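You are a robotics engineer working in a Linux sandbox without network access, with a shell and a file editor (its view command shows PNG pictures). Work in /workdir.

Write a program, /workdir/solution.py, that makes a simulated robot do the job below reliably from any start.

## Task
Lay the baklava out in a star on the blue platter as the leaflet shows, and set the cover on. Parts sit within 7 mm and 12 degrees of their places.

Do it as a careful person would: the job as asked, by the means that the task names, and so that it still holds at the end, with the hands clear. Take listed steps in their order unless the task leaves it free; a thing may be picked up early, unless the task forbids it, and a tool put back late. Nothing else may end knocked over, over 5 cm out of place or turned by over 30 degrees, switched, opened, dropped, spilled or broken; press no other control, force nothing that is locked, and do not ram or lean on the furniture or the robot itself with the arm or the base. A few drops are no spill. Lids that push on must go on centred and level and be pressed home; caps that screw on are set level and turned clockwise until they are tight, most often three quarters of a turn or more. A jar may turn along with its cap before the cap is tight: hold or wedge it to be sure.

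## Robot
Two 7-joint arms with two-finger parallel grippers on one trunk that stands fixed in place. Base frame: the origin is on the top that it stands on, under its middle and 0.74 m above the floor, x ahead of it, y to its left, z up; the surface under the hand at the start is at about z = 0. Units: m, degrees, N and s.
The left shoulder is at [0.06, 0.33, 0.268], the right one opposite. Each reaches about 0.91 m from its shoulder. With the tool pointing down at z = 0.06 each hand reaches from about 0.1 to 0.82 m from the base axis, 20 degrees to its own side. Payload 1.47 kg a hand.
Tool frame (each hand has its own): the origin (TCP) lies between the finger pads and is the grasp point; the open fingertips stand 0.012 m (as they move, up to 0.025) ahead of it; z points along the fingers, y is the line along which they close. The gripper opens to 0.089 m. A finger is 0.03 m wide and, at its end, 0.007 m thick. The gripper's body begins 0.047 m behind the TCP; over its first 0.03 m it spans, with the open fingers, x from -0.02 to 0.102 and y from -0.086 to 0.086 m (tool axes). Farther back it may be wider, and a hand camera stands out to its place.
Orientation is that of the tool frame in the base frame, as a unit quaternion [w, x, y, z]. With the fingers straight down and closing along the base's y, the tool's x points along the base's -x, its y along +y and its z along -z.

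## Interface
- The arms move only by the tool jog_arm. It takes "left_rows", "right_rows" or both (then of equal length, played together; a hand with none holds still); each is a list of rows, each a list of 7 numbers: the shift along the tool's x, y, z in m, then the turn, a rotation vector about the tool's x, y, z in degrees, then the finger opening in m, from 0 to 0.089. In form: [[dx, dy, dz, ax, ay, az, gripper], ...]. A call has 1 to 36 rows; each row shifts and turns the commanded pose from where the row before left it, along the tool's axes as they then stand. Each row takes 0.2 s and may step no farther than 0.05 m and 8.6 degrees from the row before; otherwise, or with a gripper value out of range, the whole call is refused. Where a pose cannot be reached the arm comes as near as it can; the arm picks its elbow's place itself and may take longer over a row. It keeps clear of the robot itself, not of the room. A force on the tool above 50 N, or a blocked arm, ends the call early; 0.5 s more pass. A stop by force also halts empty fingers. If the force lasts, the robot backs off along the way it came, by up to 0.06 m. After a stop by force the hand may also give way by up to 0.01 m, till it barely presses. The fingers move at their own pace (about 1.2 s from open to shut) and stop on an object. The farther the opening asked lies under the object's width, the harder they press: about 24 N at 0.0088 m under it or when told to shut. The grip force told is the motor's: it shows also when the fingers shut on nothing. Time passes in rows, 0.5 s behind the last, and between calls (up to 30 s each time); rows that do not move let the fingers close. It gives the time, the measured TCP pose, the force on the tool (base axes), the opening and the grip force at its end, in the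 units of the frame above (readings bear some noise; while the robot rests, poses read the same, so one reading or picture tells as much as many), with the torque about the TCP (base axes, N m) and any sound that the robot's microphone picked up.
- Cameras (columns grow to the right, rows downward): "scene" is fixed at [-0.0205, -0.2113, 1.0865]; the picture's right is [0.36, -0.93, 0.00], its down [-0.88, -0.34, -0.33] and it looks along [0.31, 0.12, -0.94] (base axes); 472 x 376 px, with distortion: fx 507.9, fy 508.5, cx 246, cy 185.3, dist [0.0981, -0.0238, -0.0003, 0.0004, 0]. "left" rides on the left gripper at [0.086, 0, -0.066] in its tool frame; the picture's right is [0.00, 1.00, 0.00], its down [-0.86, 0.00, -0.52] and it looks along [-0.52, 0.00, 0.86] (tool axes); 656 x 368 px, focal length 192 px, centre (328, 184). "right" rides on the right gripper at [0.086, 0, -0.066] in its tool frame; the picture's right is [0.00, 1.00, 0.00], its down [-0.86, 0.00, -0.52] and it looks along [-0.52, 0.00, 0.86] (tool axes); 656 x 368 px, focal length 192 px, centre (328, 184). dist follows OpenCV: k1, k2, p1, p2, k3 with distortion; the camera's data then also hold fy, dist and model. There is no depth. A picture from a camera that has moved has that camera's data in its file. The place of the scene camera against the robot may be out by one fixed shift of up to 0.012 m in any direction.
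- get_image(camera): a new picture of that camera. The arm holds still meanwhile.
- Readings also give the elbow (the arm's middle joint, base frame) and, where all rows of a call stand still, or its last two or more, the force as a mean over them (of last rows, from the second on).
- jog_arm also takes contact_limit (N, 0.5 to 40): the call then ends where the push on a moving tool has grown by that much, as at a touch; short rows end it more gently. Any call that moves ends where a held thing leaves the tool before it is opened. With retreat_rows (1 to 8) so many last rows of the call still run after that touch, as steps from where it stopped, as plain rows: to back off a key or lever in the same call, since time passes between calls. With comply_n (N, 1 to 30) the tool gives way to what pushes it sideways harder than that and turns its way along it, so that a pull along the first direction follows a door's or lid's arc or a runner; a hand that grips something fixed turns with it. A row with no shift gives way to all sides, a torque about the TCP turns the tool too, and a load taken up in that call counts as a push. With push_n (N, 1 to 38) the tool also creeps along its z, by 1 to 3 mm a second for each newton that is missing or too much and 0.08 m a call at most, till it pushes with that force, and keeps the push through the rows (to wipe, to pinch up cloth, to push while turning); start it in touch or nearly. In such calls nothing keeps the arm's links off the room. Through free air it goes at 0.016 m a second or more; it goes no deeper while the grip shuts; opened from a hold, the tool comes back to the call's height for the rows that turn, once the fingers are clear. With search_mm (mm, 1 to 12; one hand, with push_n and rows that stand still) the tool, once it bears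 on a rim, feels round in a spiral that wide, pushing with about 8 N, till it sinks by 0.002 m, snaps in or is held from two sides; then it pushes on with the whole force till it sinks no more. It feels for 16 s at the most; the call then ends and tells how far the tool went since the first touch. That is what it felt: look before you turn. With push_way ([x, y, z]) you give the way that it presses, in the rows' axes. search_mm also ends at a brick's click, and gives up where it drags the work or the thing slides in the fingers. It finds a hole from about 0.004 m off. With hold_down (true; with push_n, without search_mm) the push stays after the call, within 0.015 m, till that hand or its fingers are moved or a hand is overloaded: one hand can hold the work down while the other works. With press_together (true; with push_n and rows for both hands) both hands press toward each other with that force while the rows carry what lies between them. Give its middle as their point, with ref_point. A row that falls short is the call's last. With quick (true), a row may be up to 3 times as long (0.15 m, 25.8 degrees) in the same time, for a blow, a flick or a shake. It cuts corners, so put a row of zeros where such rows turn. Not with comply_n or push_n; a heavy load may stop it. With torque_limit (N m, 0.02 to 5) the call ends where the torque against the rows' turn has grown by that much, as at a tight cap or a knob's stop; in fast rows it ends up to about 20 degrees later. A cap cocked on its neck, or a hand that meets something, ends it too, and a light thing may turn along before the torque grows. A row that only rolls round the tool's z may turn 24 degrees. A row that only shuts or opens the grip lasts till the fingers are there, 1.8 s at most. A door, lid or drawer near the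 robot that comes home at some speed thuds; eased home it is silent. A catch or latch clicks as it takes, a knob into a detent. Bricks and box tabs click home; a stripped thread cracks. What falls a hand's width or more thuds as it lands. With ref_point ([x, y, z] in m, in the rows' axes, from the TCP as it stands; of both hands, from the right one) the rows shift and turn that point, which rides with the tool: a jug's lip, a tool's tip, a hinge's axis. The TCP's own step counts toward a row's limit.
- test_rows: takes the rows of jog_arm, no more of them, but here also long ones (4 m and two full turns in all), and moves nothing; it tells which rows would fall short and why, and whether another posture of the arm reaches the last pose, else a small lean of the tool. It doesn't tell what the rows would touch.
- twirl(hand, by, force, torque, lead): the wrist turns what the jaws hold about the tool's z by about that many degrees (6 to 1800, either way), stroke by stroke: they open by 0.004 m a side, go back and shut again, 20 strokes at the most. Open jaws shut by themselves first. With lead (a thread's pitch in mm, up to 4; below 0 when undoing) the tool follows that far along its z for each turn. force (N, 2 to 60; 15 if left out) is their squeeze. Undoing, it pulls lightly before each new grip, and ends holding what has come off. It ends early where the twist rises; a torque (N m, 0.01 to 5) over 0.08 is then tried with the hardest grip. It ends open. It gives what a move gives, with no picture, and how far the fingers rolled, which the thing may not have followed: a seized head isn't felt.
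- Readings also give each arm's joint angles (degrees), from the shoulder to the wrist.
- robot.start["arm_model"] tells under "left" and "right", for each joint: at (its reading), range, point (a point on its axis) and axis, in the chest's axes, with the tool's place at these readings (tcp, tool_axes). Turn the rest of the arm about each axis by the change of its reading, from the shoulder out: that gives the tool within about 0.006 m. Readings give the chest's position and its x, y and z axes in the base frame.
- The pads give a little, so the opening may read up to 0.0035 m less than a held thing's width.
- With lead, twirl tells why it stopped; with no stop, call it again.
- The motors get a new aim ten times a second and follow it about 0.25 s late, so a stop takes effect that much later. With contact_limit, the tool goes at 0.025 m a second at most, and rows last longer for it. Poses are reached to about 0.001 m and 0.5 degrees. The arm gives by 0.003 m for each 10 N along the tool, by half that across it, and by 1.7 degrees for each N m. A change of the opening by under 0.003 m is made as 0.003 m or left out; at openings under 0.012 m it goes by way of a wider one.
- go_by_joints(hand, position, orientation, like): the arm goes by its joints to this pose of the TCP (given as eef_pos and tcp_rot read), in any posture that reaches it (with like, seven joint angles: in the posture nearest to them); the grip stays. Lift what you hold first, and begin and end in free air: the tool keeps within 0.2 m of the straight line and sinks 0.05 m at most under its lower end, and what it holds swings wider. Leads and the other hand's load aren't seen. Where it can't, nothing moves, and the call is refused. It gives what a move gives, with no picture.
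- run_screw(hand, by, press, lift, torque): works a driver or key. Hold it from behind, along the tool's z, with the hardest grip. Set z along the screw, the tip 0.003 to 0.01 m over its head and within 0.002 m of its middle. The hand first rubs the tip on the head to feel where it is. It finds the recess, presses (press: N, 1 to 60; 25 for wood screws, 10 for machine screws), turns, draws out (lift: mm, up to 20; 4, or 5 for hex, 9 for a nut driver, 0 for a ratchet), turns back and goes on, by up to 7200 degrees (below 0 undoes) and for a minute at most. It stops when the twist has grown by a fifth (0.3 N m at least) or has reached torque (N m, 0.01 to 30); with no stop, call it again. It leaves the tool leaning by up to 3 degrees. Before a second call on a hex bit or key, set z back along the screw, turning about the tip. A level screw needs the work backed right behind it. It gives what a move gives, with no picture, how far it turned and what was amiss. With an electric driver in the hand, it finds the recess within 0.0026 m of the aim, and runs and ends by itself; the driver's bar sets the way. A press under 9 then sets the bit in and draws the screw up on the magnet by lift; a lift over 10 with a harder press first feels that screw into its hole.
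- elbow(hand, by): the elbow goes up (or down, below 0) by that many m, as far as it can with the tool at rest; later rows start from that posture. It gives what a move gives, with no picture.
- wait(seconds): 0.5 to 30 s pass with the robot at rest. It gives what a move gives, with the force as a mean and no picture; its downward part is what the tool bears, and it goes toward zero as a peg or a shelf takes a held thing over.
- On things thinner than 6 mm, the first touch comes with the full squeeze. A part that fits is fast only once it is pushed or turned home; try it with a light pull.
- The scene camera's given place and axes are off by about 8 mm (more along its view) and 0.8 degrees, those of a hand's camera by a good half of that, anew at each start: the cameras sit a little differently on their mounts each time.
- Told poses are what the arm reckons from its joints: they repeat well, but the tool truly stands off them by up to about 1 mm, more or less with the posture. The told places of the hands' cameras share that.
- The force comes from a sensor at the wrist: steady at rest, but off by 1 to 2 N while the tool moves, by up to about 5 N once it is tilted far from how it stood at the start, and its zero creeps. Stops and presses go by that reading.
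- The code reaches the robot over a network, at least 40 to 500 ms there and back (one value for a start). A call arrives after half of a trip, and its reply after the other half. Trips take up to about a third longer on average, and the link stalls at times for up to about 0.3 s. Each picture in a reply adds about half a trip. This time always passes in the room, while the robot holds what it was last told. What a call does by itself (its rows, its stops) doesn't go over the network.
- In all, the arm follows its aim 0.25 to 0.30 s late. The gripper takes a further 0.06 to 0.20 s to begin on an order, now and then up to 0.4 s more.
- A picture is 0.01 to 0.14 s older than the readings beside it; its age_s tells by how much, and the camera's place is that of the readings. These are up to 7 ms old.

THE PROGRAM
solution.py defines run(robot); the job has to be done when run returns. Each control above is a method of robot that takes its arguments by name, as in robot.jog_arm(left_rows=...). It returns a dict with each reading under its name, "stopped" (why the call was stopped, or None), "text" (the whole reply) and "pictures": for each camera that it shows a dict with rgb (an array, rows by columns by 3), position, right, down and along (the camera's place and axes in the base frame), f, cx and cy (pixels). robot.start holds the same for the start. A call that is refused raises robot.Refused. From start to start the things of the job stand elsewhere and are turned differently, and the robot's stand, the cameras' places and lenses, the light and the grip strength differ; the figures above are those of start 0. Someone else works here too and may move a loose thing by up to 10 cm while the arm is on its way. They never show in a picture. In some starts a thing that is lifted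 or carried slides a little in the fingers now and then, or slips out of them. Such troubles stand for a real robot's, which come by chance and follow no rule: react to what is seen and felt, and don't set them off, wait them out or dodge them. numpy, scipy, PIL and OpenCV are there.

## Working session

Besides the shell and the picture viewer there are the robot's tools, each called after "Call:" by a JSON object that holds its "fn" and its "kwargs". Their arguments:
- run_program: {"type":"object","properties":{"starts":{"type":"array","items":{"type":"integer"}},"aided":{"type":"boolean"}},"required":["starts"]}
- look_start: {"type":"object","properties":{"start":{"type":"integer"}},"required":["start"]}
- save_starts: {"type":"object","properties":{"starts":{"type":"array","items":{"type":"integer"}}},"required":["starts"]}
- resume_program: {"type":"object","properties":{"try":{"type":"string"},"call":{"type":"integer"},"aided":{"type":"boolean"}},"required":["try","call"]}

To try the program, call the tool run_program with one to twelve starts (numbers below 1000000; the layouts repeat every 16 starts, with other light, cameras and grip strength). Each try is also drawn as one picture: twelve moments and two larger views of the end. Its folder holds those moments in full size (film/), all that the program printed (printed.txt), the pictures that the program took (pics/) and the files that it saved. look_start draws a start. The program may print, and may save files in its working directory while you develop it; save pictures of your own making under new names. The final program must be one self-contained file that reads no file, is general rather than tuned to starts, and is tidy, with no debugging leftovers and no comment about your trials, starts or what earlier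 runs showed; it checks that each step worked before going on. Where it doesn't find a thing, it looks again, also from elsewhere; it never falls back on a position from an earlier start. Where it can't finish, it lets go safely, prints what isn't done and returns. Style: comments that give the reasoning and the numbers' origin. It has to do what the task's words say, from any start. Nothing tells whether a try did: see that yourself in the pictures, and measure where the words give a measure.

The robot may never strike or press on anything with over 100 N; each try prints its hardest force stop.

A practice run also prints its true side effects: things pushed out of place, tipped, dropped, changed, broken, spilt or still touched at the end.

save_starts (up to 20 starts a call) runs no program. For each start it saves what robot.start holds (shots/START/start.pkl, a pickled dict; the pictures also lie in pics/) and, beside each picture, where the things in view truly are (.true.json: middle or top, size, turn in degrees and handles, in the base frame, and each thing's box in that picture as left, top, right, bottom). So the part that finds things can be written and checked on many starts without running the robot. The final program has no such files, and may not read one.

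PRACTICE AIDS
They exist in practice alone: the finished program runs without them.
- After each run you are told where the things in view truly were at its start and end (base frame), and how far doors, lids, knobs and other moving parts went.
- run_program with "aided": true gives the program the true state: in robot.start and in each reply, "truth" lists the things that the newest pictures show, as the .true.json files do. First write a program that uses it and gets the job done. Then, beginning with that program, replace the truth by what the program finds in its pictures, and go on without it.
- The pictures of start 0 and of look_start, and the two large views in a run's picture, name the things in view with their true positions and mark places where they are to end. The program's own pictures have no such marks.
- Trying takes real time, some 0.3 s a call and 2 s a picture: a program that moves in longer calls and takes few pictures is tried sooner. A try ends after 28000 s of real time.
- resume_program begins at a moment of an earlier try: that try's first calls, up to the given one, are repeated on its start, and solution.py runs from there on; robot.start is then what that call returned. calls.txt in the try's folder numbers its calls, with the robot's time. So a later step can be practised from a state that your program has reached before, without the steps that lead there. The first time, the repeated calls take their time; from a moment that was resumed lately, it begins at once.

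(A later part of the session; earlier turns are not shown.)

```bash
cd /workdir/dev; md5sum ../solution.py; cat > r033.txt <<'EOF'
48 302 -154 -93 276 -197 -124 279 -110 -64 253 -152 -3 351 -156 -4 327 -113 -123 323 -198 -63 297 -240 -3 375 -199 -123 229 -107 -123 306 -68 -3 378 -115 -63 225 -193 -63 301 -155 27
53 350 -169 -87 399 -169 -177 328 -215 -117 369 -126 -117 319 -130 -58 299 -174 3 375 -211 -57 352 -256 3 425 -207 -117 274 -130 -117 277 -215 -57 420 -123 -57 343 -86 3 349 -170 -146
100 296 -189 -87 274 -232 -117 269 -148 -57 247 -193 2 345 -186 2 318 -146 -117 322 -230 -57 300 -275 3 373 -226 -118 222 -150 -118 223 -234 -58 369 -142 -58 292 -103 3 296 -189 92
118 318 -165 -83 368 -161 -173 296 -209 -112 338 -120 -113 286 -126 -53 271 -168 8 346 -204 -53 330 -251 7 249 -218 -53 240 -131 -113 308 -80 7 385 -114 -53 398 -197 -113 319 -164 97
135 300 -173 -100 268 -215 -129 349 -181 -9 251 -167 -9 281 -129 -69 331 -136 -129 317 -220 -69 284 -258 -9 219 -203 -69 236 -119 -129 313 -89 -9 380 -144 -69 365 -230 -129 300 -174 80
152 212 -76 90 185 -119 -120 262 -77 0 238 -33 -120 188 -32 -60 164 -75 0 236 -119 -60 139 -33 -120 211 10 0 212 -162 0 138 -119 -60 287 -32 -60 287 -118 -120 213 -76 -30
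171 343 -170 -86 322 -214 -115 294 -174 4 365 -127 -115 391 -166 5 316 -127 -56 370 -211 -56 349 -255 4 336 -85 5 267 -132 -116 272 -218 -56 414 -122 -56 420 -209 -115 343 -170 -146
188 345 32 -87 396 35 3 321 -11 -117 297 30 3 367 75 -117 320 75 -57 371 -8 -56 349 -53 3 422 -5 -117 270 72 -117 273 -15 -57 417 78 -57 340 118 3 346 33 -27
205 320 -167 -97 290 -206 -127 301 -123 -67 272 -160 -7 369 -172 -7 349 -128 -127 340 -213 -67 252 -116 -127 241 -200 -67 310 -253 -7 388 -219 -127 399 -133 -67 331 -82 -7 320 -167 -97
222 283 -103 -89 262 -146 -118 256 -62 -59 234 -105 1 333 -104 1 307 -60 -118 309 -144 -58 286 -189 1 360 -143 -119 209 -61 -119 210 -147 -59 356 -59 -59 282 -18 1 284 -103 -89
239 287 -161 -94 261 -204 -124 266 -118 -64 238 -162 -4 336 -162 -4 315 -121 -123 310 -205 -64 281 -247 -4 359 -210 -124 218 -116 -124 295 -76 -4 365 -125 -64 210 -199 -64 288 -161 -93
249 356 -162 -88 402 -161 -178 330 -121 -58 308 -163 2 330 -206 -118 377 -118 -119 381 -204 -58 428 -117 -58 283 -207 -58 358 -248 2 353 -76 3 281 -121 -118 431 -203 -118 355 -163 92
EOF
cat measure.py; python measure.py r033.txt; ls /workdir/runs | grep 033; ls /workdir/runs/033_start53
```

```text
6da8389e8caabd9751fb233558bf414a  ../solution.py
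import numpy as np,sys
# start | platter | 6 pistachio | walnut, chocolate alternating | cover  (mm, mm, degrees)
for line in open(sys.argv[1]):
    s,*v=map(float,line.split()); v=np.array(v).reshape(14,3); pl,P,cv=v[0],v[1:13],v[13]
    w=lambda a,p:(a+p/2)%p-p/2; d0=-90+w(pl[2]+90,60); kinds=list('pppppp'+'wc'*3); E=[]; used=set()
    for k,r,first,turn in(('p',49,30,0),('p',49,90,0),('w',84,0,90),('c',84,60,90)):
        for a in range(first,360,120):
            q=pl[:2]+r*np.array([np.cos(np.radians(d0+a)),np.sin(np.radians(d0+a))])
            d,i=min((np.linalg.norm(p[:2]-q),i) for i,p in enumerate(P) if kinds[i]==k); used.add(i); E.append((d,abs(w(P[i][2]-d0-a-turn,180))))
    E=np.array(E); print(int(s),len(used),'worst mm',E[:,0].max().round(1),'deg',E[:,1].max(),'| cover mm',np.linalg.norm(cv[:2]-pl[:2]).round(1),'deg',abs(w(cv[2]-pl[2],60)))
48 12 worst mm 2.8 deg 1.0 | cover mm 1.4 deg 0.0
53 12 worst mm 4.8 deg 1.0 | cover mm 1.4 deg 1.0
100 12 worst mm 2.8 deg 1.0 | cover mm 0.0 deg 1.0
118 12 worst mm 3.4 deg 1.0 | cover mm 1.4 deg 0.0
135 12 worst mm 4.5 deg 1.0 | cover mm 1.0 deg 0.0
152 12 worst mm 3.0 deg 0.0 | cover mm 1.0 deg 0.0
171 12 worst mm 2.6 deg 1.0 | cover mm 0.0 deg 0.0
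188 12 worst mm 2.5 deg 1.0 | cover mm 1.4 deg 0.0
205 12 worst mm 2.6 deg 0.0 | cover mm 0.0 deg 0.0
222 12 worst mm 3.6 deg 1.0 | cover mm 1.0 deg 0.0
239 12 worst mm 4.4 deg 1.0 | cover mm 1.0 deg 1.0
249 12 worst mm 3.1 deg 1.0 | cover mm 1.4 deg 0.0
033_start100
033_start118
033_start135
033_start152
033_start171
033_start188
033_start205
033_start222
033_start239
033_start249
033_start48
033_start53
calls.txt
film
film.png
pics
printed.txt
solution.py
```

```bash
cd /workdir/runs; for d in 033_*; do echo "== $d"; cat $d/printed.txt 2>/dev/null | cut -c1-200; done
```

```text
== 033_start100
Looking again: a pistachio piece is not where it was.
The star is laid out and the cover is on.
== 033_start118
The star is laid out and the cover is on.
== 033_start135
Looking again: a pistachio piece is not where it was.
The star is laid out and the cover is on.
== 033_start152
The star is laid out and the cover is on.
== 033_start171
The star is laid out and the cover is on.
== 033_start188
Looking again: a walnut piece is not where it was.
The star is laid out and the cover is on.
== 033_start205
Looking again: a chocolate piece is not where it was.
Looking again: the fingers did not close on the sides of the piece.
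The star is laid out and the cover is on.
== 033_start222
The star is laid out and the cover is on.
== 033_start239
Looking again: a pistachio piece is not where it was.
The star is laid out and the cover is on.
== 033_start249
Looking again: a walnut piece is not where it was.
The star is laid out and the cover is on.
== 033_start48
Looking again: the load slipped out of the fingers.
The star is laid out and the cover is on.
== 033_start53
Looking again: the piece did not get down to its place.
Looking again: the piece did not get down to its place.
The star is laid out and the cover is on.
```

View /workdir/runs/033_start53/film.png

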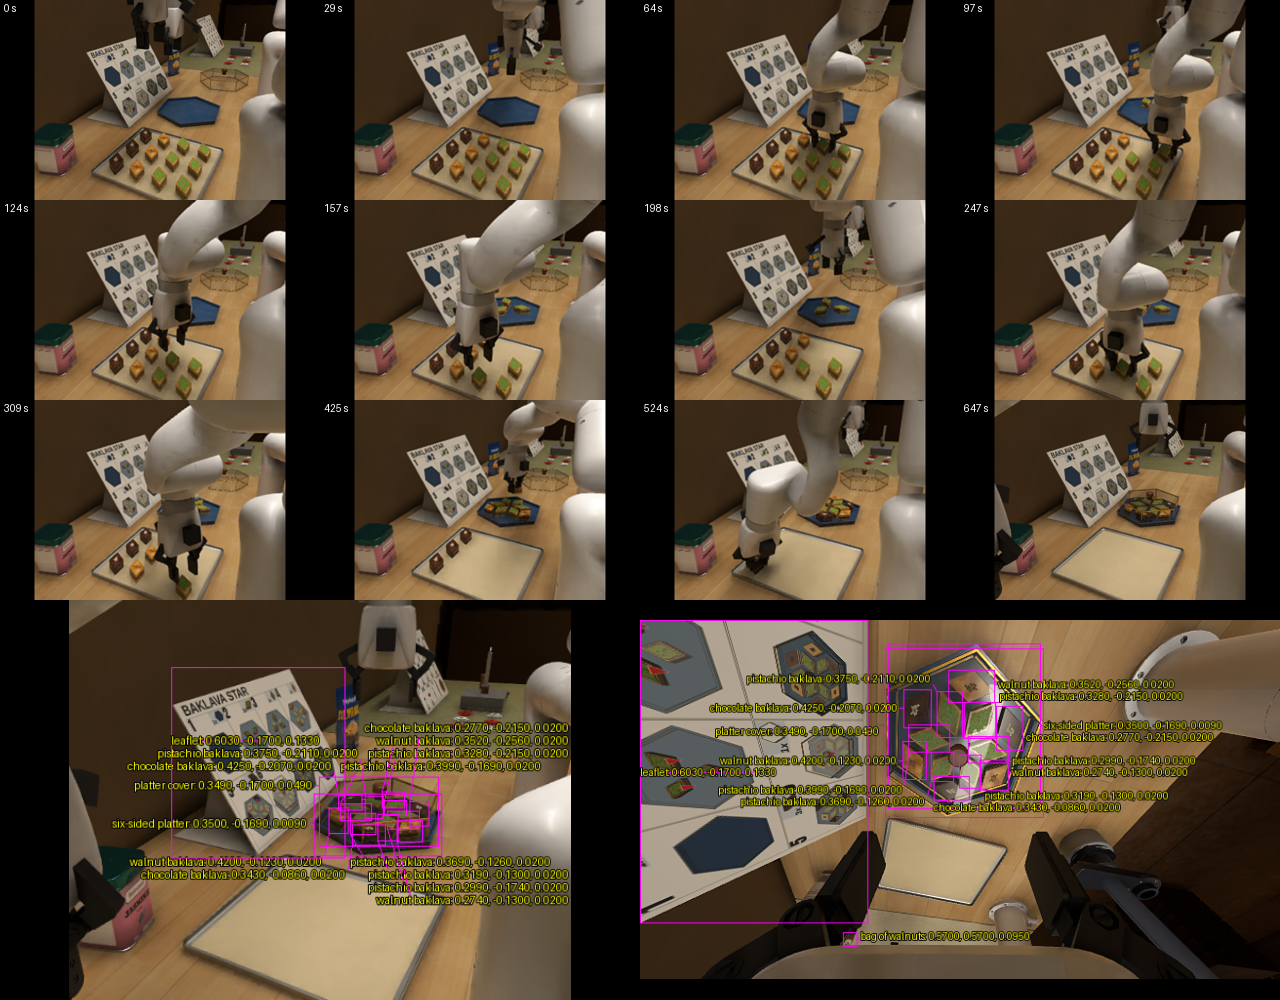

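```bash
cd /workdir; grep -n -B32 -A22 "did not get down" solution.py; wc -l runs/033_start53/calls.txt; head -5 runs/033_start53/calls.txt | cut -c1-250; grep -n -i -E "stop|touch|contact|left the|slip" runs/033_start53/calls.txt | cut -c1-250 | head -60
```

```text
1081-        table.follow(arm.look(), piece)
1082-        room = table.finger_room(grip, piece, piece).min()
1083-        if room < 0.0025:
1084-            raise Upset('there is no room for a finger beside the piece')
1085-        self.go(tips_at(0.005), gap=grip.width + (0.012 if room > 0.0085 else room))
1086-        # A stop takes 0.3 s, so the tips pass the height of the tops at 5 mm a second: a touch stays gentle.
1087-        if not (arm.move(tips_at(-0.003), step=0.001, contact_limit=2.5)
1088-                and arm.move(tips_at(-grip.sink), step=0.003, contact_limit=3)):
1089-            raise Upset('a finger met something on its way down')
1090-        self.close_on(grip.width)
1091-
1092-    def pick(self, move):
1093-        self.grasp(move.piece, move.grip)
1094-        self.table.pieces.remove(move.piece)
1095-        lift = self.table.headroom() - move.piece.world(CORNERS)[:, 2].min()
1096-        self.go(shifted(self.arm.pose, max(lift, 0.02) * UP), step=0.012)
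1097-
1098-    def place(self, move):
1099-        arm, table, piece, grip = self.arm, self.table, move.piece, move.grip
1100-        self.go(at_height(arm.pose_for(goal_of(move).attach(grip.tool)), arm.pose[2]), step=0.03)
1101-        held = arm.tool.carried(grip.tool)
1102-        table.follow(arm.look(), held=[held, held.moved([0, 0, -0.008, 0, 0, 0])])  # it may have slid down
1103-        tool = goal_of(move).attach(grip.tool)
1104-        goal = arm.pose_for(tool)
1105-        # The star's gaps are 14 mm and a finger's boss is 13.5 mm thick: go down with 3.5 mm to spare on the tighter
1106-        # side, and then come back only so far that the finger has 2 mm to open without pushing the neighbour.
1107-        room = table.finger_room(grip, goal_of(move), piece)
1108-        aside, rest = (tool.axes[:, 1] * np.clip((room[0] - room[1]) / 2, -most, most)
1109-                       for most in (max(0.0035 - room.min(), 0), np.clip(0.002 - room.min(), 0, 0.002)))
1110-        self.go(at_height(shifted(goal, aside), min(arm.pose[2], goal[2] + HEIGHT + 0.012)))
1111-        touched = not arm.move(shifted(goal, aside + 0.005 * UP), step=0.003, contact_limit=2.5)
1112-        if arm.pose[2] > goal[2] + 0.01 or not arm.holding:
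1113:            raise Upset('the piece did not get down to its place')
1114-        self.go(at_height(shifted(goal, rest), arm.pose[2] + 0.003 * touched))
1115-        arm.move(shifted(goal, rest - 0.004 * UP), step=0.0015, contact_limit=2)
1116-        piece.put(goal_of(move))
1117-        table.pieces.append(piece)
1118-        self.release(max(grip.width, arm.read('finger_gap')) + 0.0028)
1119-        self.rise(0.1)
1120-        table.follow(arm.look(), piece)
1121-
1122-    def tip_upright(self, piece):
1123-        """Tip a piece that lies on its side back on its bottom."""
1124-        arm = self.arm
1125-        views = []
1126-        for face in (1, -1):  # only the garnish tells top from bottom, so look at both
1127-            yaw = bearing(-face * piece.axes[:, 2]) - arm.easy_yaw(piece.xy)
1128-            self.go(pose_of(piece.xy, 0.085, arm.easy_yaw(piece.xy) + np.clip(wrap(yaw), -140, 140)), gap=OPEN)
1129-            views.append(arm.look())
1130-        face = max((1, -1), key=lambda face: garnish(piece, views, self.table.pieces, face)[1])
1131-        grip = min(grips(piece), key=lambda grip: IMPOSSIBLE * grip.cost + strain(arm, piece.attach(grip.tool)))
1132-        self.grasp(piece, grip)
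1133-        # The hand rolls it by 46 degrees round its bottom's lower edge; from 36 degrees on it sinks down by itself.
1134-        bottom = -face * piece.axes[:, 2]
1135-        edge = Thing(piece.origin + bottom * HEIGHT / 2 - UP * WIDTH / 2, np.eye(3))
--
1221-        self.go(shifted(pose, 0.028 * UP))
1222-        if not arm.move(pose, step=0.004, contact_limit=4):
1223-            raise Upset('a finger met the cover on its way down')
1224-        arm.grip(KNOB_WIDTH - 0.01)  # the full squeeze: the cover weighs 3 N
1225-        if not arm.holding or abs(arm.read('finger_gap') - KNOB_WIDTH) > 0.003:
1226-            self.release(0.06)
1227-            raise Upset('the fingers did not close on the knob')
1228-        self.go(shifted(pose, 0.052 * UP), step=0.01)
1229-
1230-    def lower_cover(self, grip, goal):
1231-        """Set the held cover down at the goal, and let go only if it gets there: the platter's rim is 11 mm high."""
1232-        arm = self.arm
1233-        pose = arm.pose_for(goal.attach(grip))
1234-        over = at_height(pose, arm.pose[2])
1235-        # It is 0.25 m wide: it passes between column and leaflet at 0.33 m out, or farther if both its ends are.
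1236-        lane = max(min(arm.pose[0], over[0]), 0.33)
1237-        for corner in (arm.pose, over):
1238-            self.go(np.r_[min(corner[0], lane), corner[1:]], step=0.02, turn=4)
1239-        for _ in range(3):  # it may turn in the fingers on its way down
1240-            self.go(over, step=0.02)
1241-            if goal.origin[2] > 0:  # it has 4 mm of play in the rim, so measure it against the star in one picture
1242-                held, view = self.see_cover(arm.tool.carried(grip))
1243-                place = self.table.platter.relative(goal)
1244-                self.table.follow_star([view])
1245-                goal, grip = self.table.platter.attach(place), held.relative(view.tool)
1246-                pose = arm.pose_for(goal.attach(grip))
1247-                over = at_height(pose, over[2])
1248-                self.go(over)
1249-            arm.move(shifted(pose, -0.004 * UP), step=0.0015, contact_limit=3)
1250-            if arm.pose[2] < pose[2] + 0.005 or not arm.holding:
1251-                self.release(0.06)
1252-                return
1253:        raise Upset('the cover did not get down to its place')
1254-
1255-    def carry_cover(self, cover, goal):
1256-        """Take the cover to the goal by the least turn; if that fails, take it home."""
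1257-        def aligned(place):
1258-            return place.moved([0, 0, 0, 0, 0, 60 * round((cover.yaw - place.yaw) / 60)])
1259-
1260-        grip = self.knob_grip(cover, aligned(goal))
1261-        self.planner.failed.append((self.arm, cover.attach(grip)))
1262-        self.cover_moved = True
1263-        try:
1264-            self.lift_cover(cover, grip)
1265-            self.lower_cover(grip, aligned(goal))
1266-        finally:
1267-            if self.arm.holding:
1268-                self.rise(0.14)
1269-                self.lower_cover(grip, aligned(self.cover_home))
1270-
1271-    def cover_up(self):
1272-        table = self.table
1273-        self.use(self.right)  # the cover is to the right of the platter
1274-        doubtful = self.look_at_platter()
1275-        self.look_for_missing(doubtful + [place.xy for place in table.open_places()])
394 runs/033_start53/calls.txt
1 0.8 s jog_arm
2 1.9 s jog_arm
3 6.7 s jog_arm
4 10.0 s jog_arm
5 10.1 s get_image
```

```bash
cd /workdir; wc -l runs/033_start48/calls.txt; grep -n -i -E "left the|leaves|slip|lost|held" runs/033_start48/calls.txt | cut -c1-250 | head; grep -n -i -E "open\(|truth|start [0-9]|trial|debug|imwrite|\.save" solution.py
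```

```text
403 runs/033_start48/calls.txt
446:        moved, trial = platter.moved(x[:3] @ SLIDE), x[3:] * MOUNT_PLAY if calibrate else None
447:        return np.concatenate([((view.project(moved.world(own), trial) - pixels) * normals).sum(1)
```

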